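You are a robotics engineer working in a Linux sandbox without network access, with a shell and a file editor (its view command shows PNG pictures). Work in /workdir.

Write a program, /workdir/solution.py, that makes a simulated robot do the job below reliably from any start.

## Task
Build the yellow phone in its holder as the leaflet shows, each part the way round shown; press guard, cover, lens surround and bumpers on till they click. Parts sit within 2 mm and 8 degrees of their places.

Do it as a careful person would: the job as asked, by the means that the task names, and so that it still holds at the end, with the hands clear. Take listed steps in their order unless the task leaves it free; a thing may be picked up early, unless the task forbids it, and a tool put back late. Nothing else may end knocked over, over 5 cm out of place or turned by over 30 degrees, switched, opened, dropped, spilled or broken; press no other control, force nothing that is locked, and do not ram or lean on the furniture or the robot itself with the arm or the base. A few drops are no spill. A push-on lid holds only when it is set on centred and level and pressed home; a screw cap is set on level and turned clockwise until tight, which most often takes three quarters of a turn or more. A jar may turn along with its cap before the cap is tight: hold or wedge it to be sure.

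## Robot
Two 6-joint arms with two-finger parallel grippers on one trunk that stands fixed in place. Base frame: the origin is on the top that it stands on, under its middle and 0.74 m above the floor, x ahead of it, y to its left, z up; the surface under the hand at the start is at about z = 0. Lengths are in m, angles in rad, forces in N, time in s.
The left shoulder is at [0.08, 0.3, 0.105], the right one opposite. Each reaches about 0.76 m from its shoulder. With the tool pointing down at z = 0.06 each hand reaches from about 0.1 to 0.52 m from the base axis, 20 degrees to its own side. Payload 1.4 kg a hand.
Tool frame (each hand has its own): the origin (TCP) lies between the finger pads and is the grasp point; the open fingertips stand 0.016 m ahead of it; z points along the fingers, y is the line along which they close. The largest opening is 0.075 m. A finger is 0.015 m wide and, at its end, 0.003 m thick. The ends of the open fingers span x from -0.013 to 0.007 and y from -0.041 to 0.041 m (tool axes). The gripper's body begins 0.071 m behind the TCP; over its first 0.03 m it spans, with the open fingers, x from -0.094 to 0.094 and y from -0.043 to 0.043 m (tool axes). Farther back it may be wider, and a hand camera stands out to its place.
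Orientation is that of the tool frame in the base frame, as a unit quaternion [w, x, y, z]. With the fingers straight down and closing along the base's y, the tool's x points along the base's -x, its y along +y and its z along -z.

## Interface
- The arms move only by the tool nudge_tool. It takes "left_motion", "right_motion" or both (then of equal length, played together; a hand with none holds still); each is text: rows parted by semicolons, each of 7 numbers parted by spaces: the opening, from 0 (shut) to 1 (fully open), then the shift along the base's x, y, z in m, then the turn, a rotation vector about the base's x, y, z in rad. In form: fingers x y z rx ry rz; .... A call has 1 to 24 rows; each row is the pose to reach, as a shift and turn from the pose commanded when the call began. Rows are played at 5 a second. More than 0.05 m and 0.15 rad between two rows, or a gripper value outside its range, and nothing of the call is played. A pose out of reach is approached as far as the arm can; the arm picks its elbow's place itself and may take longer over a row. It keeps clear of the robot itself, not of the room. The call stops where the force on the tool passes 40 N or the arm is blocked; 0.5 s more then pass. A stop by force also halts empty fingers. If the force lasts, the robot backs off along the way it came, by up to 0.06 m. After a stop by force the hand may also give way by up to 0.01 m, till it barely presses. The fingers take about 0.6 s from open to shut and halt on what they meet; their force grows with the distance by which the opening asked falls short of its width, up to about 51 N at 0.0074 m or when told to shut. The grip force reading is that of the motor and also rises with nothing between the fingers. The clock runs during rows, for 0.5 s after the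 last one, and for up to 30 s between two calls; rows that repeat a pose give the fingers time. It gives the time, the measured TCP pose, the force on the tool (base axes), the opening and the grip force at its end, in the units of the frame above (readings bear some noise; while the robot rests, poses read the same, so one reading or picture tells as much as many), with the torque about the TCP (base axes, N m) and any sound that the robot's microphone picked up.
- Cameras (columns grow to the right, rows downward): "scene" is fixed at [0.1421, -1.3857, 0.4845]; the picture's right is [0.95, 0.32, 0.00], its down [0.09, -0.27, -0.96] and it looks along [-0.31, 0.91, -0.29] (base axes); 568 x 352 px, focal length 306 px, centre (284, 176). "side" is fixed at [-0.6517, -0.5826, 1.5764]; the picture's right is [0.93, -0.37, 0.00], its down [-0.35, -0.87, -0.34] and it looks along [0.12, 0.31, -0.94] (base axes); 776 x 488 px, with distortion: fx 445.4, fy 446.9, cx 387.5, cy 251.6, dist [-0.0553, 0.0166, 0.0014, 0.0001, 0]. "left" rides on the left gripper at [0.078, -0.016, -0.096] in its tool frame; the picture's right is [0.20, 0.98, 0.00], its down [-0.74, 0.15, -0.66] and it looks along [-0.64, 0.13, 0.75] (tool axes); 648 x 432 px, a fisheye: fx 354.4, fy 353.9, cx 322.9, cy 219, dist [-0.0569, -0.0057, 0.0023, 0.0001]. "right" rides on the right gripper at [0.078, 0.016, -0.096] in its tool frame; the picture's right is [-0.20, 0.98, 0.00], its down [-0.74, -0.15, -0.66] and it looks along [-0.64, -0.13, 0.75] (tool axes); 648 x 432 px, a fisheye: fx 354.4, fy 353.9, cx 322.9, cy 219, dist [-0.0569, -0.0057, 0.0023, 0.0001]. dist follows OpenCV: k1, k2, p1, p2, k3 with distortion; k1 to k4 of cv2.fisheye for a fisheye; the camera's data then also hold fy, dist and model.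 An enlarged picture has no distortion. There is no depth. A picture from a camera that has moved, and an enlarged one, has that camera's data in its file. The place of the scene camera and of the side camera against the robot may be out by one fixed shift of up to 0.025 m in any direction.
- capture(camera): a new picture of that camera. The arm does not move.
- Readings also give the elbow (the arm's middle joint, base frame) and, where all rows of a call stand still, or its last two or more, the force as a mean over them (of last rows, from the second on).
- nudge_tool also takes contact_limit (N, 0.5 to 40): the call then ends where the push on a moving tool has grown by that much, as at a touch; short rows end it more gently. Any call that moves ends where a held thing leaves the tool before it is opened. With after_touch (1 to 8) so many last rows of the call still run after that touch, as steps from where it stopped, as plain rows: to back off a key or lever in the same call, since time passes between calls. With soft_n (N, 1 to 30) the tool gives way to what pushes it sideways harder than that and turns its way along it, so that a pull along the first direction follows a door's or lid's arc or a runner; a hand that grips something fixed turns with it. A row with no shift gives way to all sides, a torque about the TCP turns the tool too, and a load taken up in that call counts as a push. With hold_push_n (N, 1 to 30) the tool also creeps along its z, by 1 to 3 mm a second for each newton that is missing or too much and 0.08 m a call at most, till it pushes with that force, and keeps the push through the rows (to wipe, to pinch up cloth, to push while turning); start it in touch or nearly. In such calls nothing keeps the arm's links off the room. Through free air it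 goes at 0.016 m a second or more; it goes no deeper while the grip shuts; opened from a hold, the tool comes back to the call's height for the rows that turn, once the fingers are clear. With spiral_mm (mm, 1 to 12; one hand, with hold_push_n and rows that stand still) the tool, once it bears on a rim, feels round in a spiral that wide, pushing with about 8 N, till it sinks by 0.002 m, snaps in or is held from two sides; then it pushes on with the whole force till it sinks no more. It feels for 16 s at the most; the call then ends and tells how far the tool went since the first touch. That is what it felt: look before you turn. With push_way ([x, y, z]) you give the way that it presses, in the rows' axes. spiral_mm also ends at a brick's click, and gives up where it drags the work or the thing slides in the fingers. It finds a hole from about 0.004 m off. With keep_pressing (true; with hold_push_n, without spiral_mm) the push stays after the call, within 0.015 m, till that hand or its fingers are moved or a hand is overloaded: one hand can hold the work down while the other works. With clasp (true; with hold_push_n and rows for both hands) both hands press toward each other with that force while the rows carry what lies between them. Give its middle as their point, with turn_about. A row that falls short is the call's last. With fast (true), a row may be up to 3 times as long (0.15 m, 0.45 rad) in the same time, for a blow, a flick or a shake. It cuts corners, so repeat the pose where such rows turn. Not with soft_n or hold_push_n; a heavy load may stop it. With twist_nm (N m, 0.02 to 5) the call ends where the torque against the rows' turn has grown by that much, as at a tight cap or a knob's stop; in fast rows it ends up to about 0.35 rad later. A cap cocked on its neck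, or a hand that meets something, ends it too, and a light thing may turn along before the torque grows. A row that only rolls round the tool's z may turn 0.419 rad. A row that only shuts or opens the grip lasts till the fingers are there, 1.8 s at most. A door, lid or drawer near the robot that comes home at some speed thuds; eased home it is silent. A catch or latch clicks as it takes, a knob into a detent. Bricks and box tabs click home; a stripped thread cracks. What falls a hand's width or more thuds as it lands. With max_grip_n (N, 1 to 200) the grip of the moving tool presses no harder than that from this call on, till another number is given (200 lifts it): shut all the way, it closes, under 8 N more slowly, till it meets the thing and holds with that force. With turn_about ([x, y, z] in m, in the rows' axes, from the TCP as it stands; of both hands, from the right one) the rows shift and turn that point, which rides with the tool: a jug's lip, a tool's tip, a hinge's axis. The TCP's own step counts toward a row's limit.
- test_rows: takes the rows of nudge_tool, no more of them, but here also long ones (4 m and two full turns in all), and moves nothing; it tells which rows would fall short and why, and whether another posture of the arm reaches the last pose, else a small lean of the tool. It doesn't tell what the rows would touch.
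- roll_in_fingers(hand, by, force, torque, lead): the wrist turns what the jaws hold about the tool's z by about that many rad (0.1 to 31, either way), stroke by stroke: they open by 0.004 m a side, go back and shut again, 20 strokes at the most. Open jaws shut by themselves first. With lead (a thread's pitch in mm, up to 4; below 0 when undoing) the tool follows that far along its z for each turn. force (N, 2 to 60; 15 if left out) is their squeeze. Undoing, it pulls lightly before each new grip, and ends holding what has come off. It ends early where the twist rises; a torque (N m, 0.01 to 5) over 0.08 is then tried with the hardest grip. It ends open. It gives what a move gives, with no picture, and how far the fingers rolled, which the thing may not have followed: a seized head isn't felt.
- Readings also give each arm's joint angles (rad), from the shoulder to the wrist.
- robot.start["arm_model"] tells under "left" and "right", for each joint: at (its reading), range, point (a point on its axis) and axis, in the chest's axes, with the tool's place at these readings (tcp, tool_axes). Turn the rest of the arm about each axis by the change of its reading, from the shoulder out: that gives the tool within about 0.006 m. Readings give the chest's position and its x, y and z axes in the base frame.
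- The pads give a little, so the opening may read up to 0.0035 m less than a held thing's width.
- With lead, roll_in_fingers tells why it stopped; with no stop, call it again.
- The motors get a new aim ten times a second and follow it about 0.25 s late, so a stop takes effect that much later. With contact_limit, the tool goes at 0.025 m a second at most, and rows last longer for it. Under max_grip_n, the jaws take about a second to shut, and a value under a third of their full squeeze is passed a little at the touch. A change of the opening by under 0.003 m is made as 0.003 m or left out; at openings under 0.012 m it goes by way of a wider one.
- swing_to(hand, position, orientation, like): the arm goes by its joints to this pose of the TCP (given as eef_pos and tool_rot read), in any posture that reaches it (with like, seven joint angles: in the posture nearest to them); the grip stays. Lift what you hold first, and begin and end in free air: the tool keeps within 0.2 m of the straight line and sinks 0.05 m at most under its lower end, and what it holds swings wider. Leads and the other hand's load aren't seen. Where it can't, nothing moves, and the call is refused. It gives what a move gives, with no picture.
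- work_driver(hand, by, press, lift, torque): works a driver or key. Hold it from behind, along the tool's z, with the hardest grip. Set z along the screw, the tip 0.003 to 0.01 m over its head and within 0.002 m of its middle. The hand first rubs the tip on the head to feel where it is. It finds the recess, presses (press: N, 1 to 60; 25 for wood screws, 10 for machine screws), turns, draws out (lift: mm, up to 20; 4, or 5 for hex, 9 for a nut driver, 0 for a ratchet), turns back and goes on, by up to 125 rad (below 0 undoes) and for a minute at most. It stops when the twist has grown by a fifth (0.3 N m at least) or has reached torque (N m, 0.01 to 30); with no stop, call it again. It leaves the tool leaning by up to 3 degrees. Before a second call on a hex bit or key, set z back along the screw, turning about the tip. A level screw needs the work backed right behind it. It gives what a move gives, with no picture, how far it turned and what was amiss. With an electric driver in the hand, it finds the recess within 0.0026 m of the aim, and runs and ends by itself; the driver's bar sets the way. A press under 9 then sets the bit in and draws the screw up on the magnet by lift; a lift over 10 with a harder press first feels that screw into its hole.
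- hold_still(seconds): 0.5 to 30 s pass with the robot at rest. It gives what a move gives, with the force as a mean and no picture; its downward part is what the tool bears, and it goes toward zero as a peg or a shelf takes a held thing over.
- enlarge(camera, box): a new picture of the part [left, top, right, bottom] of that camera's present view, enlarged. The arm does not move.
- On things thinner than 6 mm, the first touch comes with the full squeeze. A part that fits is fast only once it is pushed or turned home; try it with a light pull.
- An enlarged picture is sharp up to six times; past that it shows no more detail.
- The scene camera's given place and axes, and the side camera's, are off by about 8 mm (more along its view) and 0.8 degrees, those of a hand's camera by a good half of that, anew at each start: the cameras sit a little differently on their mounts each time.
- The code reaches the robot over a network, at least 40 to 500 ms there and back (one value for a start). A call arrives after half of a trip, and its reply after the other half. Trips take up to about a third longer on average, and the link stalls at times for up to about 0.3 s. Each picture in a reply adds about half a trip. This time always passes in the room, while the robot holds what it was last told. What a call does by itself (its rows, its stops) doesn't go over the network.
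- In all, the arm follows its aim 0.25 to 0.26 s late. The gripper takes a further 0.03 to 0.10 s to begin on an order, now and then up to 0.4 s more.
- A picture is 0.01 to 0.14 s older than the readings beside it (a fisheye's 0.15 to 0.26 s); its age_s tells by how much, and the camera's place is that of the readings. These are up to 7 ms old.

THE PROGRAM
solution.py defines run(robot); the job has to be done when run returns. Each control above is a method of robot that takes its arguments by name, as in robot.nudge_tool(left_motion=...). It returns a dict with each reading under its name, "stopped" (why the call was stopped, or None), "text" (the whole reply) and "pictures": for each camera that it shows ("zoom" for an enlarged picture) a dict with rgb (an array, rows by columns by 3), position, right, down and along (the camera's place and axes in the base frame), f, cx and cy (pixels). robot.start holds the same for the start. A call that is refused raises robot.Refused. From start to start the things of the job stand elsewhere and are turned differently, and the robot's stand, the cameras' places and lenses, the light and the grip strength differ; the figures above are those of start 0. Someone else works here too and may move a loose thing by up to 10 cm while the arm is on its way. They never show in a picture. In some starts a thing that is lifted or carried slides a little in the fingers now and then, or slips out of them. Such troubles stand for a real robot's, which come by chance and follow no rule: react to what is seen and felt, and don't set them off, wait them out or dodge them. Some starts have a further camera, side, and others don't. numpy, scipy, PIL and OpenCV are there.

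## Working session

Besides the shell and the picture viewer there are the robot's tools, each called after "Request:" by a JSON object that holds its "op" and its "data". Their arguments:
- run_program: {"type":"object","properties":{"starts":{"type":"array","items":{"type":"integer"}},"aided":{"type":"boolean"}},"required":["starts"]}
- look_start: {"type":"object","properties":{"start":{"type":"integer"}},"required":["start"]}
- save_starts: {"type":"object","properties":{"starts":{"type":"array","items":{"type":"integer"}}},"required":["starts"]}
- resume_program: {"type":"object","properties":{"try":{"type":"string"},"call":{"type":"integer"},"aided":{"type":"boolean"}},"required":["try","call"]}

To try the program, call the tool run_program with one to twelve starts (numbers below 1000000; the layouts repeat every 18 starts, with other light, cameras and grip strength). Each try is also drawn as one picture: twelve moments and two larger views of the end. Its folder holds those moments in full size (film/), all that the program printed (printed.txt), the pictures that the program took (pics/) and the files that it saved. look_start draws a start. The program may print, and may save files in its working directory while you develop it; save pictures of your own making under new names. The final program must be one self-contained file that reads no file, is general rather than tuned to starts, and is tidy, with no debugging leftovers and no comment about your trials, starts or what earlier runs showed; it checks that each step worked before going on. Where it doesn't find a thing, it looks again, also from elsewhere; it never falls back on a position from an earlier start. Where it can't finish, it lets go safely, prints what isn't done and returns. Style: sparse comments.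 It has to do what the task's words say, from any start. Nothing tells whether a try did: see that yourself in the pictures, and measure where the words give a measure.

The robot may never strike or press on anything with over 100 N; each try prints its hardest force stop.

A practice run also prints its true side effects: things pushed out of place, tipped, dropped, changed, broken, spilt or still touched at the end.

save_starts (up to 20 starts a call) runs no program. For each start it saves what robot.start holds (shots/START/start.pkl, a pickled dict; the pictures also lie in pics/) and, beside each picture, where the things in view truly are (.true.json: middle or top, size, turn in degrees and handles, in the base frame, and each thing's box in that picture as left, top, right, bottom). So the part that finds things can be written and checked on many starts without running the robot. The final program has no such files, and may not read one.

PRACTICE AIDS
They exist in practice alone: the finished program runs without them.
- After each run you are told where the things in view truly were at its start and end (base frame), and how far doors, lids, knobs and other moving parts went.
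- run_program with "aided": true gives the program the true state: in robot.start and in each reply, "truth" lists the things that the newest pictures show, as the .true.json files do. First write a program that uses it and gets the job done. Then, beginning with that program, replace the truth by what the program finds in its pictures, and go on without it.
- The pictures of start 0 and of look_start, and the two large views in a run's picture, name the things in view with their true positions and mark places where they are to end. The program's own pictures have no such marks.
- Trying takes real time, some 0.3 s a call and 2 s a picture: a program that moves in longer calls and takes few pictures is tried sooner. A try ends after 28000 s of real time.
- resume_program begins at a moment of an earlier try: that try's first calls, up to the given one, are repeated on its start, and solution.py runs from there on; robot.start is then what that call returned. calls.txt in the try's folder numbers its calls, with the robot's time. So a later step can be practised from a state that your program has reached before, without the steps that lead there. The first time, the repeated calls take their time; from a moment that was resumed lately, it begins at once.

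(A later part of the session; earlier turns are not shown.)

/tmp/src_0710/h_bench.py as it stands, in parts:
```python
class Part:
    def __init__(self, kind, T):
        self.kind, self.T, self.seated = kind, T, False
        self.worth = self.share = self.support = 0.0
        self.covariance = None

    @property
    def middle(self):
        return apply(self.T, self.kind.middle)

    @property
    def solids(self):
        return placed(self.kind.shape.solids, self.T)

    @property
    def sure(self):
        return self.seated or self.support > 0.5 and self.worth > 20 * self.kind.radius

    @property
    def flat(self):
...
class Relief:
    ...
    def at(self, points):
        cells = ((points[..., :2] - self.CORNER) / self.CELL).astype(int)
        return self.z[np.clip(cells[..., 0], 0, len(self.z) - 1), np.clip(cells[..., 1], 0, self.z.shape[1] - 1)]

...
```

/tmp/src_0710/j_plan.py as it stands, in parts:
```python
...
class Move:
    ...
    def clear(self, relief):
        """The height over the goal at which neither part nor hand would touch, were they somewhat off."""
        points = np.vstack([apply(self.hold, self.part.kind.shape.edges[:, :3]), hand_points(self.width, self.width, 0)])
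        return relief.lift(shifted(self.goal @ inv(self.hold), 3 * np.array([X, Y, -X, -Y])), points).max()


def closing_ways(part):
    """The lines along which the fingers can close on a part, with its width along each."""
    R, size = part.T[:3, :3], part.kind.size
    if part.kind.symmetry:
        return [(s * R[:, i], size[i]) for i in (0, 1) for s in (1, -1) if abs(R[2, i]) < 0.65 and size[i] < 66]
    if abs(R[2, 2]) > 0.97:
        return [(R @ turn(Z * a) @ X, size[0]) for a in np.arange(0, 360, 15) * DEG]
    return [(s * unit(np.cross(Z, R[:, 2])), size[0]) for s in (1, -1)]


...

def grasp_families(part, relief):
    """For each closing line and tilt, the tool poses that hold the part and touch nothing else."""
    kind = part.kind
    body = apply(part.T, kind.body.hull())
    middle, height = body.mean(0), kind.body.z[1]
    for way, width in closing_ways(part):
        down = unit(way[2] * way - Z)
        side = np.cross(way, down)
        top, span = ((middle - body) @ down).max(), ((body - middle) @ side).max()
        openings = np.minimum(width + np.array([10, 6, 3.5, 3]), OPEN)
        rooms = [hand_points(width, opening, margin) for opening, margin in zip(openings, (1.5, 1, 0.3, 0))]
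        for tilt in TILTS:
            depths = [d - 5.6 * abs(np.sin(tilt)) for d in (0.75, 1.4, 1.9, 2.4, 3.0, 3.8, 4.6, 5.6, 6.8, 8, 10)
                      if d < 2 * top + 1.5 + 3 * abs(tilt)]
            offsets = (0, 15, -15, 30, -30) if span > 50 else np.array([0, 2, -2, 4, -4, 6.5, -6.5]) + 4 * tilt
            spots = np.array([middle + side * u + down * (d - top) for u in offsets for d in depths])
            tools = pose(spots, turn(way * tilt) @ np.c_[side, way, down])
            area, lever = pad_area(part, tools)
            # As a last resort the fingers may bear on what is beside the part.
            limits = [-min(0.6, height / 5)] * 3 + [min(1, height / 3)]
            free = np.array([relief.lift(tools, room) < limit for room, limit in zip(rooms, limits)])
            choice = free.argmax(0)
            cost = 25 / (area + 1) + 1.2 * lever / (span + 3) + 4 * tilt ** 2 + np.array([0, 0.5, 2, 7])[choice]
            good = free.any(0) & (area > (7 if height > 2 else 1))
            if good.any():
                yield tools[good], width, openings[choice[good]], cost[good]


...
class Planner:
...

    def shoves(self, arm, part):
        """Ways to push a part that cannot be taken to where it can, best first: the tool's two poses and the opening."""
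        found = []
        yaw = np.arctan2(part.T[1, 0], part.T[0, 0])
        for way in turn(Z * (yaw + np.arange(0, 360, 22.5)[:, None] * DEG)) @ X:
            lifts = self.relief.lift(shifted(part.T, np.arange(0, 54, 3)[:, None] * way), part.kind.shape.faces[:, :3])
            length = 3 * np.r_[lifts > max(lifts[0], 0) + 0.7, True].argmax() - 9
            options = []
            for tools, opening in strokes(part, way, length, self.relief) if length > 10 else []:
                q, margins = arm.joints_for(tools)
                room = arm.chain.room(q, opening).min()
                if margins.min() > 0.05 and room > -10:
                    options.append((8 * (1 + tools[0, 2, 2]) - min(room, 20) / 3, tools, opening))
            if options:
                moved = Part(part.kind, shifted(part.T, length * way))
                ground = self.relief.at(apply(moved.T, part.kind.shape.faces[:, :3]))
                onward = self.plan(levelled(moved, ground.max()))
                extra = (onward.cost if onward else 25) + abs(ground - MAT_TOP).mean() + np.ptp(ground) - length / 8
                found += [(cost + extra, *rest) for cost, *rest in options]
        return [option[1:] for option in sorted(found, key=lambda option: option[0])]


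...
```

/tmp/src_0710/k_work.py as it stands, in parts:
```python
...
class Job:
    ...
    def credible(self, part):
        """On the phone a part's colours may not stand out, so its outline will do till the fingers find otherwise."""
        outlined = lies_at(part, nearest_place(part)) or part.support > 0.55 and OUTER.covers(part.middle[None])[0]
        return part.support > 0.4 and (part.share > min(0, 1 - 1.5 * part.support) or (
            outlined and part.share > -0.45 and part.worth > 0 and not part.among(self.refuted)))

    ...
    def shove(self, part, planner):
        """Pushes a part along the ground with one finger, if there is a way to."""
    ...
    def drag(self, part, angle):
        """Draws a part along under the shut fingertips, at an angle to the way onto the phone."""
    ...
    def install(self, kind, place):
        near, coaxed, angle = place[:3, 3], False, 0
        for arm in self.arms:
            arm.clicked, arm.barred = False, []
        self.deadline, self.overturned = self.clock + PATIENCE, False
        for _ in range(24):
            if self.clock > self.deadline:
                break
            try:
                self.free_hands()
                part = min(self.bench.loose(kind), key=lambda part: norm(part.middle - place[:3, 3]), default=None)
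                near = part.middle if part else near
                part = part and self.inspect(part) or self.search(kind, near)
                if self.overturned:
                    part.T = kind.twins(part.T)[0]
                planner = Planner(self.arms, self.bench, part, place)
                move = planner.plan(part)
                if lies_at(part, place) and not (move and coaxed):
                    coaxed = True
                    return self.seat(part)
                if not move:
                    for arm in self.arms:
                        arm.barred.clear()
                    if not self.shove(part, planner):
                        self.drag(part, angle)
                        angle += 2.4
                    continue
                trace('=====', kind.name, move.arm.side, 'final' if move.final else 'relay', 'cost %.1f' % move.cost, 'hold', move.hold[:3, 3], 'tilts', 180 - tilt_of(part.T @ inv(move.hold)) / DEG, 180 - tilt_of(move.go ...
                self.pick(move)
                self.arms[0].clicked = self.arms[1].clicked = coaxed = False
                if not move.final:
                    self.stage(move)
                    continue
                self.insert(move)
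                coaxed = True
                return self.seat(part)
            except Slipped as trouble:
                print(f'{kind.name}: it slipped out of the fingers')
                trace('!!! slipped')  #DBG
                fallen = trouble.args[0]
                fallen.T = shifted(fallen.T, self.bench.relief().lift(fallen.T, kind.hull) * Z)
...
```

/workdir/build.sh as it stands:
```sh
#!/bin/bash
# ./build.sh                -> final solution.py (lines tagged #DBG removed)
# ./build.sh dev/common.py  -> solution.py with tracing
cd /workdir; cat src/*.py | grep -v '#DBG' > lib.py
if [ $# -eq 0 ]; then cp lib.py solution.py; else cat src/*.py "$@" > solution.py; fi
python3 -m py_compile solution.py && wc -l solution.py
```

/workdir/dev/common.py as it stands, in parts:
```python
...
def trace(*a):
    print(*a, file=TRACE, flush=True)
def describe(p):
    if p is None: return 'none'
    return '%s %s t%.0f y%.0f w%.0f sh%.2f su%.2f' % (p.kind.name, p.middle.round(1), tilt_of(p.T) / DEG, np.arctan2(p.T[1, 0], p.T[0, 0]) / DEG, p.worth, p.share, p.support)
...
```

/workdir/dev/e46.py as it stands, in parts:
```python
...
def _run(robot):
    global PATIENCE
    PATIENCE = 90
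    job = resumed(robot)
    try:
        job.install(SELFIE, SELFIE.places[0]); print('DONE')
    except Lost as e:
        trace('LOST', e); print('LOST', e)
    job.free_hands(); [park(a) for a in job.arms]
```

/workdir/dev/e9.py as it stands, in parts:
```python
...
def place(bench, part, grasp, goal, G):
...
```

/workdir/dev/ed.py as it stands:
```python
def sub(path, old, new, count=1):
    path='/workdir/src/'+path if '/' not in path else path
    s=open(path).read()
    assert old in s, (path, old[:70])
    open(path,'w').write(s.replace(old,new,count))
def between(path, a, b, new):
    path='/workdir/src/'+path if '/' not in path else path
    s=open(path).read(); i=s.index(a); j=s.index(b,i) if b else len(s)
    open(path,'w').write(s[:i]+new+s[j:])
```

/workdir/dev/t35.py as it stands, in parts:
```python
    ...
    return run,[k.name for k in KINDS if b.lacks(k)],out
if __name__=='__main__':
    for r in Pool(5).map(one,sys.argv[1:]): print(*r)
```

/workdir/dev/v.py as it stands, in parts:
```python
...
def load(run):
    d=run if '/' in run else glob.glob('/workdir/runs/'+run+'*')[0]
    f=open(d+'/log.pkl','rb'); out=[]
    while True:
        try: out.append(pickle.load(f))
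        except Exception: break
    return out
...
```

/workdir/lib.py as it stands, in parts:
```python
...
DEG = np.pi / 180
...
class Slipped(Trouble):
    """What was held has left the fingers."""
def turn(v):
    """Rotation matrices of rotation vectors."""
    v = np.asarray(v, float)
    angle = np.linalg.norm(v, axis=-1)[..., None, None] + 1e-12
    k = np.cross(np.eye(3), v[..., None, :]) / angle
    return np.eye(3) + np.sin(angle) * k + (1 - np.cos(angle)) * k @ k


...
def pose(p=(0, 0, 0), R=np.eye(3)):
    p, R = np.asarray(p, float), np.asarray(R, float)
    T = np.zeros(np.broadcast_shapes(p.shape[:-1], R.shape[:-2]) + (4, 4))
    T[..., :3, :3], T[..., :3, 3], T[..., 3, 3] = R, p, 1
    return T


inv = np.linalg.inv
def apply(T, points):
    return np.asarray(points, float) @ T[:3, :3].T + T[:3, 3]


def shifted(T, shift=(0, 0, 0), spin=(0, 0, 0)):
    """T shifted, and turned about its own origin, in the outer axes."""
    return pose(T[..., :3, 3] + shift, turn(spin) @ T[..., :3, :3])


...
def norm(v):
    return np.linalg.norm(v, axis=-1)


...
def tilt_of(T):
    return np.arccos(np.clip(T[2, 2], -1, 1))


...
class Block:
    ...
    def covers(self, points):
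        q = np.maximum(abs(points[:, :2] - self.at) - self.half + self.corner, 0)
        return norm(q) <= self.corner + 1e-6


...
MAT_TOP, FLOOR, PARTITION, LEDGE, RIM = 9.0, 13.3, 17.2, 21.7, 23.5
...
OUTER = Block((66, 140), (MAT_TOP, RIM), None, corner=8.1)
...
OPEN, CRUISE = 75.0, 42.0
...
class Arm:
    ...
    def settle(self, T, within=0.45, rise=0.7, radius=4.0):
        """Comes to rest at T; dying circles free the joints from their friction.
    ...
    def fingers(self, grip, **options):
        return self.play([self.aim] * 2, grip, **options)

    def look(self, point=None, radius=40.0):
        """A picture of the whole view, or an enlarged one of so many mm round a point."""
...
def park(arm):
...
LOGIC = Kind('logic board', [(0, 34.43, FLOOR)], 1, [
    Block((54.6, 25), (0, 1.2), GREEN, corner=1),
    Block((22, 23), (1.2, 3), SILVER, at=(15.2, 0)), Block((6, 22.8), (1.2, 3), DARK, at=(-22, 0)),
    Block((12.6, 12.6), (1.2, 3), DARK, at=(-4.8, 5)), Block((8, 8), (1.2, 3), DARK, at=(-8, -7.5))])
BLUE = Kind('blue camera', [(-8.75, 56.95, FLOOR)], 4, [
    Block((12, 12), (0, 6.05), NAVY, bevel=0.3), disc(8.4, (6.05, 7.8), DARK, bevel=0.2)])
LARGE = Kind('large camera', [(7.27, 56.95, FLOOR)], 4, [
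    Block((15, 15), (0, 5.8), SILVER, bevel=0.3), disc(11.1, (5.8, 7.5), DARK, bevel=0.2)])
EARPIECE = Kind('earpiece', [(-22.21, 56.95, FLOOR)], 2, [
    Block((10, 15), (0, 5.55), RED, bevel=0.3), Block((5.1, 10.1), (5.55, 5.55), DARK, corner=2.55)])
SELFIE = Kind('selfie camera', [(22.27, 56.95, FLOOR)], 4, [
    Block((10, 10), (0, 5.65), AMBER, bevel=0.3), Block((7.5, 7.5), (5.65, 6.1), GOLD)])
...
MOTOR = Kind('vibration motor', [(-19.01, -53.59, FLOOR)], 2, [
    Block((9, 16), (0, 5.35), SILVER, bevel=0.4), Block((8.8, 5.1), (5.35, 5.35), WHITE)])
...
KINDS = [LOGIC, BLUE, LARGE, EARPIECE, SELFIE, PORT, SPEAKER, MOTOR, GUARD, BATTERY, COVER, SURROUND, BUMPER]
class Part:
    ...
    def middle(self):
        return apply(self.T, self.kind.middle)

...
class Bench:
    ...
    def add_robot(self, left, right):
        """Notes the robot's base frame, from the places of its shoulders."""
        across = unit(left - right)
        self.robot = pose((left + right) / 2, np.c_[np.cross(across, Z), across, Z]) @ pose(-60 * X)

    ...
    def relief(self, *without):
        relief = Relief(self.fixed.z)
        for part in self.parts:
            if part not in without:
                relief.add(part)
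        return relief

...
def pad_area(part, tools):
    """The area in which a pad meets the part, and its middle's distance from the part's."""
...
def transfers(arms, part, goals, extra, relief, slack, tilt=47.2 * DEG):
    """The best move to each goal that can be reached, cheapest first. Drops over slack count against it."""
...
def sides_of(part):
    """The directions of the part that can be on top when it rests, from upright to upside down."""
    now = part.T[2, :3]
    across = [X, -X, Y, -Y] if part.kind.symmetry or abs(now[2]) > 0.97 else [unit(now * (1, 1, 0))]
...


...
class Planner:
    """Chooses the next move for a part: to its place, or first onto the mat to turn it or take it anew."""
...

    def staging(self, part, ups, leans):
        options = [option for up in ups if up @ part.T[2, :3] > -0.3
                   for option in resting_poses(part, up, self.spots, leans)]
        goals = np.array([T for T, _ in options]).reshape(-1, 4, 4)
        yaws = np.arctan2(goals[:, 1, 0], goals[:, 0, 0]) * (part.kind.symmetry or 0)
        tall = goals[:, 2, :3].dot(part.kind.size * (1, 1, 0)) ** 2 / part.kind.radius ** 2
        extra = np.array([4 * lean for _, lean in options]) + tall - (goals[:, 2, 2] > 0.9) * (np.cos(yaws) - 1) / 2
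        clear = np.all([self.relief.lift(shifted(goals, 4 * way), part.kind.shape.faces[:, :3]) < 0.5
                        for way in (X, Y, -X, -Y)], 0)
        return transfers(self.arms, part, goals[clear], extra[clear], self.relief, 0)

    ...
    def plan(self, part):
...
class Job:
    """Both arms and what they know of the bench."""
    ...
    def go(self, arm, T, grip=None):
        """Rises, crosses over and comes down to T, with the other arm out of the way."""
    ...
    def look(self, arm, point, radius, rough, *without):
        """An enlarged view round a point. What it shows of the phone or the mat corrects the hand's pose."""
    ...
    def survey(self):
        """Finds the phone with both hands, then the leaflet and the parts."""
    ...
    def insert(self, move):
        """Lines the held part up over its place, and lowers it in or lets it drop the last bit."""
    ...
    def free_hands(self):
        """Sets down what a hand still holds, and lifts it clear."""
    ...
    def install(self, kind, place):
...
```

```bash
cd /workdir && sed -n 60,102p src/d_rig.py && python3 - <<'E'
import sys; sys.path.insert(0,'dev')
from ed import *
sub('j_plan.py','def grasp_families(part, relief):','def grasp_families(part, relief, least_area):')
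sub('j_plan.py','good = free.any(0) & (area > (7 if height > 2 else 1))','good = free.any(0) & (area > (least_area if height > 2 else 1))')
E
git diff --stat 2>/dev/null | tail -1; grep -n "transfers(\|grasp_families(" src/*.py
```

```text
def finger_section(up):
    return [np.interp(up, FINGER[:, 0], column) for column in FINGER.T[1:]]


def finger_edges(opening):
    """The fingers' outline as their own camera sees it, in the tool's axes."""
    rows = []
    for s in (1, -1):
        def corner(rear, outer, up):
            up += FINGER[1, 0]
            front, back, thick = finger_section(up)
            return np.array([back if rear else front - 0.015 * up, s * (opening / 2 + outer * thick), -up])
        for a, b, out, n in ((corner(0, 1, 1.5), corner(0, 1, 17), s * Y, 16),
                             (corner(1, 0, 2), corner(1, 0, 18), -s * Y, 16),
                             (corner(1, 0, 0) + X, corner(0, 0, 0) - X, -s * Y, 10),
                             (corner(0, 0.45, 0), corner(0, 0.8, 0), Z, 5)):
            rows += [np.r_[p, unit(b - a), out] for p in np.linspace(a, b, n)]
    return np.hsplit(np.array(rows), 3)


def finger_hulls(opening, margin):
    """The corners of the fingers' lower and upper halves, in the tool's axes."""
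    corners = [[(x, opening / 2 + y, margin - up) for x in (front + margin, back - margin) for y in (-margin, thick + margin)]
               for up, front, back, thick in FINGER[1:]]
    return [np.array(corners[i] + corners[i + 1]) * (1, side, 1) for i in (0, 1) for side in (1, -1)]


def finger_solids(opening, margin=0.0):
    return [solid(points) for points in finger_hulls(opening, margin)] + [box(-20, 30, -70, 70, -140, -72)]


def hand_points(width, opening, margin):
    """Points round the room that the hand takes while it opens from one width to another."""
    rows = []
    for up in (0, 1, 2, 3.5, 5.5, 8, 12, 17, 24):
        front, back, thick = finger_section(up)
        xs = np.linspace(back - margin, front + margin, 8 if up < 1 else 5)
        ys = np.linspace(width / 2 + 0.3, opening / 2 + thick + margin, 4 if up < 1 else 3)
        rows += [(x, side * y, -up) for x in xs for y in ys for side in (1, -1)
                 if up < 1 or x in xs[[0, -1]] or y == ys[-1]]
    return np.array(rows + [(x, y * (opening / 2 + side + margin), margin - up)
                            for x, up, side in PROFILE for y in np.linspace(-1, 1, 7)])
src/j_plan.py:54:def grasp_families(part, relief, least_area):
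src/j_plan.py:87:def transfers(arms, part, goals, extra, relief, slack, tilt=47.2 * DEG):
src/j_plan.py:89:    families = list(grasp_families(part, relief))
src/j_plan.py:172:        return transfers(self.arms, part, goals[clear], extra[clear], self.relief, 0)
src/j_plan.py:179:        return transfers(self.arms, part, goals, cramped / 15, self.relief, 45, 75 * DEG)
src/j_plan.py:192:        moves = transfers(self.arms, part, part.kind.alike(self.place), 0, self.relief, part.kind.mouth - 1)
```

```bash
cd /workdir && cp /tmp/src_0710/j_plan.py src/j_plan.py && python3 - <<'E'
import sys; sys.path.insert(0,'dev')
from ed import *
sub('j_plan.py','def grasp_families(part, relief):','def grasp_families(part, relief, scant):')
sub('j_plan.py','good = free.any(0) & (area > (7 if height > 2 else 1))','good = free.any(0) & (area > (1 if scant or height < 2 else 7))')
sub('j_plan.py','def transfers(arms, part, goals, extra, relief, slack, tilt=47.2 * DEG):','def transfers(arms, part, goals, extra, relief, slack, tilt=47.2 * DEG, scant=False):')
sub('j_plan.py','grasp_families(part, relief))','grasp_families(part, relief, scant))')
sub('j_plan.py','def staging(self, part, ups, leans):','def staging(self, part, ups, leans, scant=False):')
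sub('j_plan.py','extra[clear], self.relief, 0)','extra[clear], self.relief, 0, scant=scant)')
E
./build.sh; cat > dev/t47.py <<'E'
import sys,pickle; sys.path.insert(0,'/workdir')
from lib import *
np.set_printoptions(precision=2,suppress=True,linewidth=200)
class R: 
    start=pickle.load(open('/workdir/shots/245/start.pkl','rb')); Refused=Exception
job=Job(R)
for a in job.arms: a.base=pose((-370,10,0))
job.bench.add_robot(*(a.shoulder for a in job.arms))
def test(kind,T,label):
    job.bench.parts=[]
    for k in KINDS[:KINDS.index(kind)]:
        p=Part(k,k.places[0].copy()); p.seated=True; job.bench.parts.append(p)
    part=Part(kind,T); job.bench.parts.append(part)
    pl=Planner(job.arms,job.bench,part,kind.places[0])
    m=pl.plan(part)
    up=max(sum(sides_of(part),[]),key=lambda up: up@part.T[2,:3])
    s=pl.staging(part,[up],(0,),True)
    def d(m):
        if m is None: return None
        tool=part.T@inv(m.hold)
        return 'c%.1f w%.1f op%.1f area %.1f tip %s tilt %.0f'%(m.cost,m.width,m.opening,pad_area(part,tool[None])[0][0],tool[:3,3].round(1),180-tilt_of(tool)/DEG)
    print(kind.name,label,part.middle.round(1),'| plan',d(m),'| scant',d(s[0] if s else None))
def on_side(kind,axis,shift=(0,0)):
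    R=turn(axis*np.pi/2); c=kind.places[0][:3,3]+np.r_[shift,0]
    T=pose(c-R@kind.middle,R); T[2,3]+=FLOOR-apply(T,kind.hull)[:,2].min(); return T
if __name__=='__main__':
  for kind in (SELFIE,EARPIECE,MOTOR,BLUE):
    for name,axis in (('+x',Y),('-x',-Y),('+y',-X),('-y',X)):
        for s in (-1.5,0,1.5):
            test(kind,on_side(kind,axis,s*np.cross(axis,Z)[:2]),f'top->{name} {s}')
E
python3 dev/t47.py
```

```text
2361 solution.py
selfie camera top->+x -1.5 [20.8 57.  18.3] | plan c13.2 w10.0 op13.0 area 7.3 tip [20.5 57.  20.9] tilt 0 | scant c13.2 w10.0 op13.0 area 7.3 tip [20.5 57.  20.9] tilt 0
selfie camera top->+x 0 [22.3 57.  18.3] | plan c13.2 w10.0 op13.0 area 7.3 tip [22.  57.  20.9] tilt 0 | scant c13.2 w10.0 op13.0 area 7.3 tip [22.  57.  20.9] tilt 0
selfie camera top->+x 1.5 [23.8 57.  18.3] | plan c13.2 w10.0 op13.0 area 7.3 tip [21.5 57.  20.9] tilt 0 | scant c13.2 w10.0 op13.0 area 7.3 tip [21.5 57.  20.9] tilt 0
selfie camera top->-x -1.5 [23.8 57.  18.3] | plan c13.2 w10.0 op13.0 area 7.3 tip [22.  57.  20.9] tilt 0 | scant c13.2 w10.0 op13.0 area 7.3 tip [22.  57.  20.9] tilt 0
selfie camera top->-x 0 [22.3 57.  18.3] | plan c13.2 w10.0 op13.0 area 7.3 tip [20.5 57.  20.9] tilt 0 | scant c13.2 w10.0 op13.0 area 7.3 tip [20.5 57.  20.9] tilt 0
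selfie camera top->-x 1.5 [20.8 57.  18.3] | plan c13.2 w10.0 op13.0 area 7.3 tip [21.  57.  20.9] tilt 0 | scant c13.2 w10.0 op13.0 area 7.3 tip [21.  57.  20.9] tilt 0
selfie camera top->+y -1.5 [22.3 55.4 18.3] | plan None | scant None
selfie camera top->+y 0 [22.3 57.  18.3] | plan None | scant None
selfie camera top->+y 1.5 [22.3 58.4 18.3] | plan None | scant None
selfie camera top->-y -1.5 [22.3 58.4 18.3] | plan None | scant None
selfie camera top->-y 0 [22.3 57.  18.3] | plan None | scant None
selfie camera top->-y 1.5 [22.3 55.4 18.3] | plan None | scant None
earpiece top->+x -1.5 [-23.7  57.   18.3] | plan None | scant None
earpiece top->+x 0 [-22.2  57.   18.3] | plan None | scant None
earpiece top->+x 1.5 [-20.7  57.   18.3] | plan None | scant None
earpiece top->-x -1.5 [-20.7  57.   18.3] | plan None | scant None
earpiece top->-x 0 [-22.2  57.   18.3] | plan None | scant None
earpiece top->-x 1.5 [-23.7  57.   18.3] | plan None | scant None
earpiece top->+y -1.5 [-22.2  55.4  20.8] | plan c9.9 w10.0 op13.5 area 8.1 tip [-22.2  52.3  28.5] tilt 45 | scant c5.7 w10.0 op20.0 area 14.3 tip [-22.2  55.5  24.5] tilt 0
earpiece top->+y 0 [-22.2  57.   20.8] | plan c9.9 w10.0 op13.5 area 8.1 tip [-22.2  53.8  28.5] tilt 45 | scant c5.7 w10.0 op20.0 area 14.3 tip [-22.2  57.   24.5] tilt 0
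earpiece top->+y 1.5 [-22.2  58.4  20.8] | plan c9.9 w10.0 op13.5 area 8.1 tip [-22.2  55.3  28.5] tilt 45 | scant c5.7 w10.0 op20.0 area 14.3 tip [-22.2  58.5  24.5] tilt 0
earpiece top->-y -1.5 [-22.2  58.4  20.8] | plan c9.9 w10.0 op13.5 area 8.1 tip [-22.2  61.6  28.5] tilt 45 | scant c5.7 w10.0 op20.0 area 14.3 tip [-22.2  58.5  24.5] tilt 0
earpiece top->-y 0 [-22.2  57.   20.8] | plan c9.9 w10.0 op13.5 area 8.1 tip [-22.2  60.1  28.5] tilt 45 | scant c5.7 w10.0 op20.0 area 14.3 tip [-22.2  57.   24.5] tilt 0
earpiece top->-y 1.5 [-22.2  55.4  20.8] | plan c9.9 w10.0 op13.5 area 8.1 tip [-22.2  58.6  28.5] tilt 45 | scant c5.7 w10.0 op20.0 area 14.3 tip [-22.2  57.4  24.5] tilt 0
vibration motor top->+x -1.5 [-20.5 -53.6  17.8] | plan None | scant c16.4 w16.0 op19.0 area 2.3 tip [-20.5 -53.6  20.9] tilt 0
vibration motor top->+x 0 [-19.  -53.6  17.8] | plan None | scant c16.4 w16.0 op19.0 area 2.3 tip [-19.  -53.6  20.9] tilt 0
vibration motor top->+x 1.5 [-17.5 -53.6  17.8] | plan None | scant c16.4 w16.0 op19.0 area 2.3 tip [-17.5 -53.6  20.9] tilt 0
vibration motor top->-x -1.5 [-17.5 -53.6  17.8] | plan None | scant c16.4 w16.0 op19.0 area 2.3 tip [-17.5 -53.6  20.9] tilt 0
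vibration motor top->-x 0 [-19.  -53.6  17.8] | plan None | scant c16.4 w16.0 op19.0 area 2.3 tip [-19.  -53.6  20.9] tilt 0
vibration motor top->-x 1.5 [-20.5 -53.6  17.8] | plan None | scant c16.4 w16.0 op19.0 area 2.3 tip [-20.5 -53.6  20.9] tilt 0
vibration motor top->+y -1.5 [-19.  -55.1  21.3] | plan c8.0 w9.0 op19.0 area 7.9 tip [-19.  -58.2  29.5] tilt 45 | scant c5.6 w9.0 op19.0 area 18.3 tip [-19.  -55.1  24.7] tilt 0
vibration motor top->+y 0 [-19.  -53.6  21.3] | plan c8.0 w9.0 op19.0 area 7.9 tip [-19.  -56.7  29.5] tilt 45 | scant c5.6 w9.0 op19.0 area 18.3 tip [-19.  -53.6  24.7] tilt 0
vibration motor top->+y 1.5 [-19.  -52.1  21.3] | plan c8.0 w9.0 op19.0 area 7.9 tip [-19.  -55.2  29.5] tilt 45 | scant c5.6 w9.0 op19.0 area 18.3 tip [-19.  -52.1  24.7] tilt 0
vibration motor top->-y -1.5 [-19.  -52.1  21.3] | plan c7.3 w9.0 op12.5 area 22.0 tip [-19.  -52.   24.1] tilt 30 | scant c5.6 w9.0 op19.0 area 18.3 tip [-19.  -52.1  24.7] tilt 0
vibration motor top->-y 0 [-19.  -53.6  21.3] | plan c7.3 w9.0 op12.5 area 22.0 tip [-19.  -53.5  24.1] tilt 30 | scant c5.6 w9.0 op19.0 area 18.3 tip [-19.  -53.6  24.7] tilt 0
vibration motor top->-y 1.5 [-19.  -55.1  21.3] | plan c7.6 w9.0 op15.0 area 10.2 tip [-19.  -53.   27.5] tilt 30 | scant c5.6 w9.0 op19.0 area 18.3 tip [-19.  -55.1  24.7] tilt 0
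blue camera top->+x -1.5 [-10.2  57.   19.3] | plan c11.1 w12.0 op15.0 area 20.0 tip [-11.1  57.   21.5] tilt 0 | scant c11.1 w12.0 op15.0 area 20.0 tip [-11.1  57.   21.5] tilt 0
blue camera top->+x 0 [-8.8 57.  19.3] | plan c11.1 w12.0 op15.0 area 20.0 tip [-9.6 57.  21.5] tilt 0 | scant c11.1 w12.0 op15.0 area 20.0 tip [-9.6 57.  21.5] tilt 0
blue camera top->+x 1.5 [-7.2 57.  19.3] | plan c11.1 w12.0 op15.0 area 20.0 tip [-8.1 57.  21.5] tilt 0 | scant c11.1 w12.0 op15.0 area 20.0 tip [-8.1 57.  21.5] tilt 0
blue camera top->-x -1.5 [-7.2 57.  19.3] | plan c14.3 w12.0 op15.0 area 8.0 tip [-3.7 57.  25. ] tilt 39 | scant c11.1 w12.0 op15.0 area 20.0 tip [-6.4 57.  21.5] tilt 0
blue camera top->-x 0 [-8.8 57.  19.3] | plan c14.3 w12.0 op15.0 area 8.0 tip [-5.2 57.  25. ] tilt 39 | scant c11.1 w12.0 op15.0 area 20.0 tip [-7.9 57.  21.5] tilt 0
blue camera top->-x 1.5 [-10.2  57.   19.3] | plan c14.3 w12.0 op15.0 area 8.0 tip [-6.7 57.  25. ] tilt 39 | scant c11.1 w12.0 op15.0 area 20.0 tip [-9.4 57.  21.5] tilt 0
blue camera top->+y -1.5 [-8.8 55.4 19.3] | plan c5.8 w12.0 op18.0 area 16.0 tip [-8.8 53.9 22. ] tilt 39 | scant c3.2 w12.0 op22.0 area 41.0 tip [-8.8 52.6 18.5] tilt 0
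blue camera top->+y 0 [-8.8 57.  19.3] | plan c5.8 w12.0 op18.0 area 16.0 tip [-8.8 55.4 22. ] tilt 39 | scant c3.2 w12.0 op22.0 area 41.0 tip [-8.8 58.1 18.5] tilt 0
blue camera top->+y 1.5 [-8.8 58.4 19.3] | plan c5.8 w12.0 op18.0 area 16.0 tip [-8.8 56.9 22. ] tilt 39 | scant c3.2 w12.0 op22.0 area 41.0 tip [-8.8 57.6 18.5] tilt 0
blue camera top->-y -1.5 [-8.8 58.4 19.3] | plan c5.7 w12.0 op18.0 area 16.0 tip [-8.8 60.  22. ] tilt 39 | scant c3.2 w12.0 op22.0 area 41.0 tip [-8.8 57.3 18.5] tilt 0
blue camera top->-y 0 [-8.8 57.  19.3] | plan c5.7 w12.0 op18.0 area 16.0 tip [-8.8 58.5 22. ] tilt 39 | scant c3.2 w12.0 op22.0 area 41.0 tip [-8.8 55.8 18.5] tilt 0
blue camera top->-y 1.5 [-8.8 55.4 19.3] | plan c5.7 w12.0 op18.0 area 16.0 tip [-8.8 57.  22. ] tilt 39 | scant c3.2 w12.0 op22.0 area 41.0 tip [-8.8 58.3 18.5] tilt 0
```

```bash
cd /workdir && python3 - <<'E'
import sys; sys.path.insert(0,'dev')
from ed import *
sub('j_plan.py','def closing_ways(part):','def closing_ways(part, scant):')
sub('j_plan.py','for i in (0, 1) for s in (1, -1) if abs(R[2, i])','for i in range(2 + scant) for s in (1, -1) if abs(R[2, i])')
sub('j_plan.py','in closing_ways(part):','in closing_ways(part, scant):')
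sub('j_plan.py','''    def shoves(self, arm, part):''','''    def pinch(self, part):
        """A move that lifts a small part out of the phone by what little of it the fingers can get at."""
        if not (part.kind.chunky and part.on_phone):
            return None
        ups = [up for up in sum(sides_of(part), []) if up @ part.T[2, :3] > 0.5]
        return next(iter(self.staging(part, ups, (0, 13 * DEG), True)), None)

    def shoves(self, arm, part):''')
sub('h_bench.py','''    @property
    def bottom(self):''','''    @property
    def on_phone(self):
        return OUTER.covers(self.middle[None])[0]

    @property
    def bottom(self):''')
sub('k_work.py','part.support > 0.55 and OUTER.covers(part.middle[None])[0]','part.support > 0.55 and part.on_phone')
sub('k_work.py','''        near, coaxed, angle = place[:3, 3], False, 0
''','''        near, coaxed, angle, stuck, shoved = place[:3, 3], False, 0, 0, []
''')
sub('k_work.py','for _ in range(24):','for _ in range(36):')
sub('k_work.py','''                if not move:
                    for arm in self.arms:
                        arm.barred.clear()
                    if not self.shove(part, planner):
                        self.drag(part, angle)
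                        angle += 2.4
                    continue
''','''                if not move:
                    stuck += 1
                    move = stuck % 3 and planner.pinch(part)
                if not move:
                    for arm in self.arms:
                        arm.barred.clear()
                    futile = part.on_phone and sum(norm(part.middle - spot) < 3 for spot in shoved) % 3
                    shoved.append(part.middle)
                    if futile or not self.shove(part, planner):
                        self.drag(part, angle)
                        angle += 2.4
                    continue
''')
E
grep -n "OUTER.covers" src/*.py; ./build.sh; sed -i "s/s=pl.staging(part,\[up\],(0,),True)/s=[pl.pinch(part)]/" dev/t47.py; cat >> dev/t47.py <<'E'
  for mid,yaw in (((23.4,57.3,18.3),-1),((23.5,57.3,18.2),1),((23.6,57.4,18.2),0)):
    R=turn(Z*yaw*DEG)@turn(-Y*np.pi/2); test(SELFIE,pose(np.array(mid)-R@SELFIE.middle,R),'real')
E
python3 dev/t47.py | grep "plan None\|real"
```

```text
src/h_bench.py:27:        return OUTER.covers(self.middle[None])[0]
src/h_bench.py:141:        if OUTER.covers(near[None])[0] and near[2] < COVER_TOP:
src/k_work.py:60:        trust = (1, 0, 0) if OUTER.covers(point[None])[0] and radius < 100 else (1, 0.3, 0.6)
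2377 solution.py
selfie camera top->+y -1.5 [22.3 55.4 18.3] | plan None | scant c5.3 w6.1 op12.1 area 13.1 tip [20.3 55.2 20.9] tilt 0
selfie camera top->+y 0 [22.3 57.  18.3] | plan None | scant c6.3 w6.1 op9.6 area 17.7 tip [21.4 56.7 20.2] tilt 16
selfie camera top->+y 1.5 [22.3 58.4 18.3] | plan None | scant c11.5 w6.1 op9.1 area 16.1 tip [22.3 58.2 20.9] tilt 0
selfie camera top->-y -1.5 [22.3 58.4 18.3] | plan None | scant c11.8 w6.1 op9.1 area 13.1 tip [20.3 58.7 20.9] tilt 0
selfie camera top->-y 0 [22.3 57.  18.3] | plan None | scant c6.3 w6.1 op9.6 area 18.5 tip [20.3 57.2 20.3] tilt 0
selfie camera top->-y 1.5 [22.3 55.4 18.3] | plan None | scant c6.3 w6.1 op9.6 area 17.7 tip [21.4 55.7 20.2] tilt 16
earpiece top->+x -1.5 [-23.7  57.   18.3] | plan None | scant c20.7 w5.5 op8.6 area 1.1 tip [-23.7  57.   22.5] tilt 0
earpiece top->+x 0 [-22.2  57.   18.3] | plan None | scant c10.2 w5.5 op8.6 area 16.1 tip [-22.2  57.   20.9] tilt 0
earpiece top->+x 1.5 [-20.7  57.   18.3] | plan None | scant c5.2 w5.5 op9.1 area 16.1 tip [-20.7  57.   20.9] tilt 0
earpiece top->-x -1.5 [-20.7  57.   18.3] | plan None | scant c5.2 w5.5 op9.1 area 16.1 tip [-20.7  57.   20.9] tilt 0
earpiece top->-x 0 [-22.2  57.   18.3] | plan None | scant c10.2 w5.5 op8.6 area 16.1 tip [-22.2  57.   20.9] tilt 0
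earpiece top->-x 1.5 [-23.7  57.   18.3] | plan None | scant c20.7 w5.5 op8.6 area 1.1 tip [-23.7  57.   22.5] tilt 0
vibration motor top->+x -1.5 [-20.5 -53.6  17.8] | plan None | scant c4.4 w5.3 op8.8 area 22.7 tip [-20.5 -53.6  19.3] tilt 0
vibration motor top->+x 0 [-19.  -53.6  17.8] | plan None | scant c4.1 w5.3 op8.8 area 31.5 tip [-19.  -53.6  18.5] tilt 0
vibration motor top->+x 1.5 [-17.5 -53.6  17.8] | plan None | scant c2.6 w5.3 op11.3 area 31.5 tip [-17.5 -53.6  18.5] tilt 0
vibration motor top->-x -1.5 [-17.5 -53.6  17.8] | plan None | scant c2.6 w5.3 op11.3 area 31.5 tip [-17.5 -53.6  18.5] tilt 0
vibration motor top->-x 0 [-19.  -53.6  17.8] | plan None | scant c4.1 w5.3 op8.8 area 31.5 tip [-19.  -53.6  18.5] tilt 0
vibration motor top->-x 1.5 [-20.5 -53.6  17.8] | plan None | scant c4.4 w5.3 op8.8 area 22.7 tip [-20.5 -53.6  19.3] tilt 0
selfie camera real [23.4 57.3 18.3] | plan None | scant c13.9 w10.0 op13.0 area 5.8 tip [19.6 57.4 20.9] tilt 0
selfie camera real [23.5 57.3 18.2] | plan None | scant c13.8 w10.0 op13.0 area 5.8 tip [19.7 57.2 20.8] tilt 0
selfie camera real [23.6 57.4 18.2] | plan None | scant c13.8 w10.0 op13.0 area 5.8 tip [19.8 57.4 20.8] tilt 0
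```

```bash
cd /workdir && sed -i 's/PATIENCE = 90/PATIENCE = 700/' dev/e46.py; ./build.sh dev/common.py dev/s245.py dev/e46.py
```

```text
2502 solution.py
```

Request:
{"op": "resume_program", "data": {"try": "runs/045_start245", "call": 713}}

```text
start 245: the program ran to its end; ended at 2140 s after 196 calls; force stops 0; side effects: none; picture: runs/048_start245/film.png
truly, at the start (base frame, m): large camera module middle [0.539, 0.048, 0.013], turned -12.0 degrees; blue camera module middle [0.556, -0.053, 0.004], turned 133.0 degrees; selfie camera module middle [0.412, 0.156, 0.012], turned -41.0 degrees; red earpiece middle [0.328, -0.119, 0.012], turned -56.0 degrees; vibration motor middle [0.282, -0.108, 0.012], turned -8.0 degrees; black loudspeaker middle [0.418, -0.197, 0.013], turned -43.0 degrees; green port board middle [0.365, -0.18, 0.018], turned -90.0 degrees; green logic board middle [0.45, 0.125, 0.018], turned -90.0 degrees; orange-banded battery middle [0.51, -0.127, 0.013], turned -109.0 degrees; white board guard middle [0.45, 0.195, 0.018], turned -90.0 degrees; ribbed back cover middle [0.48, -0.01, 0.019], turned -90.0 degrees; silver lens surround middle [0.465, -0.225, 0.018], turned -90.0 degrees; orange corner bumper middle [0.319, -0.234, 0.012], turned 68.0 degrees; orange corner bumper middle [0.267, -0.285, 0.003], turned 130.0 degrees; orange corner bumper middle [0.25, -0.147, 0.012], turned -20.0 degrees; yellow polishing cloth middle [0.458, -0.439, 0.016], its own corners [[0.453, -0.442, 0.001], [0.412, -0.531, 0.002], [0.473, -0.547, 0.009], [0.538, -0.322, 0.003]], 36% lying open
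truly, at the end (base frame, m): large camera module middle [0.376, 0.048, 0.017], turned -89.0 degrees; blue camera module middle [0.361, 0.047, 0.017], turned -179.0 degrees; selfie camera module middle [0.391, 0.048, 0.016], turned 91.0 degrees; red earpiece middle [0.346, 0.047, 0.016], turned -89.0 degrees; vibration motor middle [0.282, -0.108, 0.012], turned -8.0 degrees; black loudspeaker middle [0.418, -0.197, 0.013], turned -43.0 degrees; green port board middle [0.365, -0.18, 0.018], turned -90.0 degrees; green logic board middle [0.37, 0.024, 0.015], turned -89.0 degrees; orange-banded battery middle [0.51, -0.127, 0.013], turned -109.0 degrees; white board guard middle [0.45, 0.195, 0.018], turned -90.0 degrees; ribbed back cover middle [0.48, -0.01, 0.019], turned -91.0 degrees; silver lens surround middle [0.465, -0.225, 0.018], turned -90.0 degrees; orange corner bumper middle [0.206, 0.086, 0.003], turned -63.0 degrees; orange corner bumper middle [0.319, -0.234, 0.012], turned 68.0 degrees; orange corner bumper middle [0.267, -0.285, 0.003], turned 130.0 degrees; orange corner bumper middle [0.25, -0.147, 0.012], turned -20.0 degrees
DONE
```

```bash
cd /workdir; d=$(ls -dt runs/*start245 | head -1); echo $d; grep -v "^\.\|rig\|\[pic" $d/trace.txt | cut -c1-200 | tail -70
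```

```text
runs/048_start245
fingers 0.99 [-1.16 -3.85  3.67]
fingers 0.95 [3.44 0.69 6.04]
  inspect selfie camera [23.5 57.3 18.2] t90 y-89 w250 sh0.28 su0.77
  inspect selfie camera [23.4 57.4 18.2] t90 y-89 w248 sh0.60 su0.75
===== selfie camera left relay cost 14.1 hold [-6.82 -0.    2.6 ] tilts 0.004949353148958835 0.06601743902680823 10.0 13.0 [-82.64  74.48  14.  ]
  track selfie camera [23.5 57.2 18.2] t90 y-89 w280 sh0.50 su0.90 [ 0.11 -0.15 -0.  ] [ 0.01 -0.01  0.55]
  track selfie camera [23.5 57.2 18.2] t90 y-89 w273 sh0.46 su0.88 [-0.02  0.05 -0.  ] [ 0.   -0.01 -0.02]
  track selfie camera [23.5 57.2 18.2] t90 y-89 w268 sh0.33 su0.94 [-0.04 -0.08 -0.  ] [-0.   -0.   -0.33]
  miss [ 0.63 -0.16  1.12]
  track selfie camera [23.5 57.2 18.2] t90 y-89 w261 sh0.40 su0.92 [ 0.03 -0.03 -0.  ] [ 0.   -0.   -0.24]
  miss [ 0.5  -0.2   1.09]
  track selfie camera [23.5 57.2 18.2] t90 y-89 w258 sh0.36 su0.92 [-0.03  0.02 -0.  ] [ 0.   -0.   -0.29]
  miss [ 0.47 -0.16  1.01]
  track selfie camera [23.5 57.1 18.2] t90 y-89 w264 sh0.32 su0.94 [-0.   -0.04 -0.  ] [ 0.   -0.    0.01]
  miss [ 0.4  -0.16  1.  ]
  track selfie camera [23.5 57.1 18.2] t90 y-90 w262 sh0.35 su0.93 [ 0.04 -0.04 -0.  ] [ 0.   -0.   -0.08]
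  miss [ 0.27 -0.14  1.19]
  held 9.0 10.0
  slide selfie camera [-79.6  76.3  19.9] t91 y120 w28 sh-0.08 su0.54 [ 0.05 -0.01  0.15] [-1.    1.77  0.04]
  in hand selfie camera [-79.6  76.3  19.8] t89 y120 w20 sh-0.08 su0.50 [0.   0.02 0.  ] [ 0.01 -0.05 -0.04]
  inspect selfie camera [-79.9  77.   14. ] t90 y-59 w268 sh0.38 su0.89
===== selfie camera left relay cost 4.6 hold [2.46 0.   1.19] tilts 30.00000000009649 46.99999999997152 10.0 20.0 [-74.69  84.    10.12]
  track selfie camera [-80.1  78.3  14. ] t90 y-62 w99 sh0.18 su0.68 [-0.28  1.38 -0.  ] [ 0.   -0.01 -2.27]
  track selfie camera [-80.6  78.7  14. ] t90 y-62 w94 sh0.27 su0.65 [-0.47  0.39 -0.  ] [ 0.01 -0.02 -0.23]
  track selfie camera [-80.7  78.9  14. ] t90 y-62 w129 sh0.23 su0.75 [-0.12  0.26 -0.  ] [ 0.01 -0.02  0.  ]
  miss [ 0.5   0.32 -0.08]
  held 9.0 10.0
  slide selfie camera [-75.7  83.6  24.9] t14 y-90 w28 sh0.31 su0.73 [-0.06  0.01  0.05] [-0.05  1.18  0.03]
  in hand selfie camera [-75.7  83.6  24.9] t14 y-90 w28 sh0.31 su0.73 [-0.    0.01 -0.02] [ 0.    0.36 -0.04]
  inspect selfie camera [-77.5  82.6  12. ] t0 y89 w378 sh0.62 su0.89
===== selfie camera left final cost 4.8 hold [-2.    0.    3.25] tilts 8.103207011345148e-05 8.104106518658227e-05 10.0 20.0 [22.27 56.95 13.3 ]
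  track selfie camera [-77.5  82.7  12. ] t0 y90 w282 sh0.77 su0.81 [ 0.04  0.1  -0.  ] [-0.   -0.    0.85]
  track selfie camera [-77.5  82.8  12. ] t0 y89 w217 sh0.66 su0.73 [-0.02  0.03 -0.  ] [-0.   -0.   -0.14]
  track selfie camera [-77.6  82.7  12. ] t0 y89 w179 sh0.41 su0.73 [-0.06 -0.07 -0.  ] [ 0.    0.   -0.87]
  miss [ 0.69 -0.2   1.02]
  track selfie camera [-77.6  82.7  12. ] t0 y88 w165 sh0.33 su0.72 [ 0.01 -0.03 -0.  ] [ 0.    0.   -0.17]
  miss [ 0.13 -0.17  0.2 ]
  held 9.0 10.0
  slide selfie camera [23.5 56.5 32.7] t2 y180 w151 sh0.13 su0.92 [ 0.96  0.01 -0.81] [ 0.01 -1.51 -0.03]
  in hand selfie camera [23.5 56.5 32.7] t2 y180 w151 sh0.13 su0.92 [-0.01  0.    0.02] [-0.  0.  0.]
  miss [-1.35  0.41 -2.73] [0.02 1.66 0.39]
  in hand selfie camera [22.3 57.5 26.3] t0 y180 w164 sh0.23 su0.93 [ 0.   -0.03  0.03] [-0.   -0.01  0.  ]
  miss [-0.04 -0.57  0.65] [-0.03 -0.15  0.23]
  in hand selfie camera [21.9 56.2 20.9] t0 y180 w186 sh0.42 su0.94 [-0.04 -0.02 -0.01] [-0.01 -0.09  0.04]
  miss [0.33 0.73 0.47] [ 0.31 -0.06  0.14]
  down 10.6/5.0/-0.5
  in hand selfie camera [22.2 56.  21.8] t0 y-180 w169 sh0.35 su0.92 [-0.08  0.02 -0.02] [-0.   -0.02  0.05]
  miss [ 0.03  1.   -0.39] [ 0.23 -0.07 -0.07]
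  down 10.6/5.0/0.4
  in hand selfie camera [21.2 57.4 21.2] t0 y180 w192 sh0.45 su0.95 [-0.07 -0.04 -0.03] [-0.01 -0.02  0.07]
  miss [ 1.09 -0.42  0.16] [ 0.06 -0.24  0.15]
  down 10.6/5.0/-0.2
  in hand selfie camera [21.4 56.8 21. ] t0 y-180 w172 sh0.48 su0.89 [-0.11 -0.02 -0.02] [-0.01  0.08  0.04]
  miss [0.92 0.14 0.4 ] [-0.17 -0.26 -0.04]
  down 10.6/5.0/-0.4
  in hand selfie camera [22.3 57.  21.5] t0 y-180 w165 sh0.41 su0.89 [-0.13  0.03 -0.04] [0.   0.05 0.04]
  miss [-0.01 -0.04 -0.12] [ 0.06  0.08 -0.01]
  down 10.6/5.0/0.1
  drop 4.255129144061698 mouth 3.8999999999999986
  left selfie camera [22.  57.3 16.1] t4 y-179 w97 sh0.58 su0.88 [-0.24  0.53 -0.22] [ 3.69 -1.31  0.93]
  pressed 0 high -0.39 -0.39 [ 1.52 -0.29]
END real 230 s, cpu 22 s, 310 MB
```

```bash
cd /workdir && rm -rf /tmp/src_0900 && cp -r src /tmp/src_0900 && cat > dev/e49.py <<'E'


import zlib
class Spy:
    def __init__(s, r): s._r, s.start, s.Refused = r, r.start, r.Refused
    def __getattr__(s, n):
        def call(**k):
            r = getattr(s._r, n)(**k)
            if r.get('truth'): TRUTH[0] = r['truth']
            return r
        return call
WORD = {EARPIECE: 'earpiece', SELFIE: 'selfie', MOTOR: 'motor', LOGIC: 'logic', BLUE: 'blue camera', LARGE: 'large'}
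def true_of(kind):
    t = next((t for t in TRUTH[0] or [] if WORD[kind] in t['name']), None)
    return t and (t.get('middle'), t.get('tilt'))
DUE = [0]
_insert = Job.insert
def _drop_insert(self, move):
    if not DUE[0]:
        return _insert(self, move)
    DUE[0] -= 1
    arm, kind = move.arm, move.part.kind
    p = turn(Z * RNG.uniform(0, 6.28)) @ X * RNG.uniform(3, 6.5)
    high = max(kind.mouth, move.clear(self.bench.relief())) + 3.5 + RNG.uniform(0, 5)
    T = shifted(move.goal @ inv(move.hold), p + high * Z)
    self.go(arm, T); self.look(arm, move.goal[:3, 3] + 5 * Z, 45, True); arm.settle(T, 1)
    trace('DROP', kind.name, p, '%.0f' % high)
    part = move.part; part.T = arm.tool @ move.hold; arm.load = None
    arm.fingers(min(move.width + 6, OPEN), max_grip_n=200); arm.fingers(arm.grip)
    raise Slipped(part)
Job.insert = _drop_insert
_plan = Planner.plan
_pinch = Planner.pinch
def _traced_pinch(self, part):
    move = _pinch(self, part)
    trace('PINCH', describe(part), true_of(part.kind), move and 'c%.1f w%.1f' % (move.cost, move.width))
    return move
Planner.pinch = _traced_pinch
def _run(robot):
    global RNG, PATIENCE
    PATIENCE = 1100
    RNG = np.random.default_rng(zlib.crc32(repr(robot.start['left_joint angles']).encode() + robot.start['pictures']['left']['rgb'].tobytes()))
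    job = Job(Spy(robot)); job.survey()
    for kind, n in ((LOGIC, 0), (LARGE, 0), (EARPIECE, 2), (SELFIE, 2), (MOTOR, 2)):
        for k in range(max(n, 1)):
            pass
        DUE[0] = n
        try:
            job.install(kind, kind.places[0]); trace('DONE', kind.name, true_of(kind), 'left', DUE[0])
        except Lost as e:
            trace('LOST', e, true_of(kind)); print('LOST', e)
        DUE[0] = 0
    job.free_hands(); [park(a) for a in job.arms]
E
./build.sh dev/common.py dev/e49.py
```

```text
2505 solution.py
```

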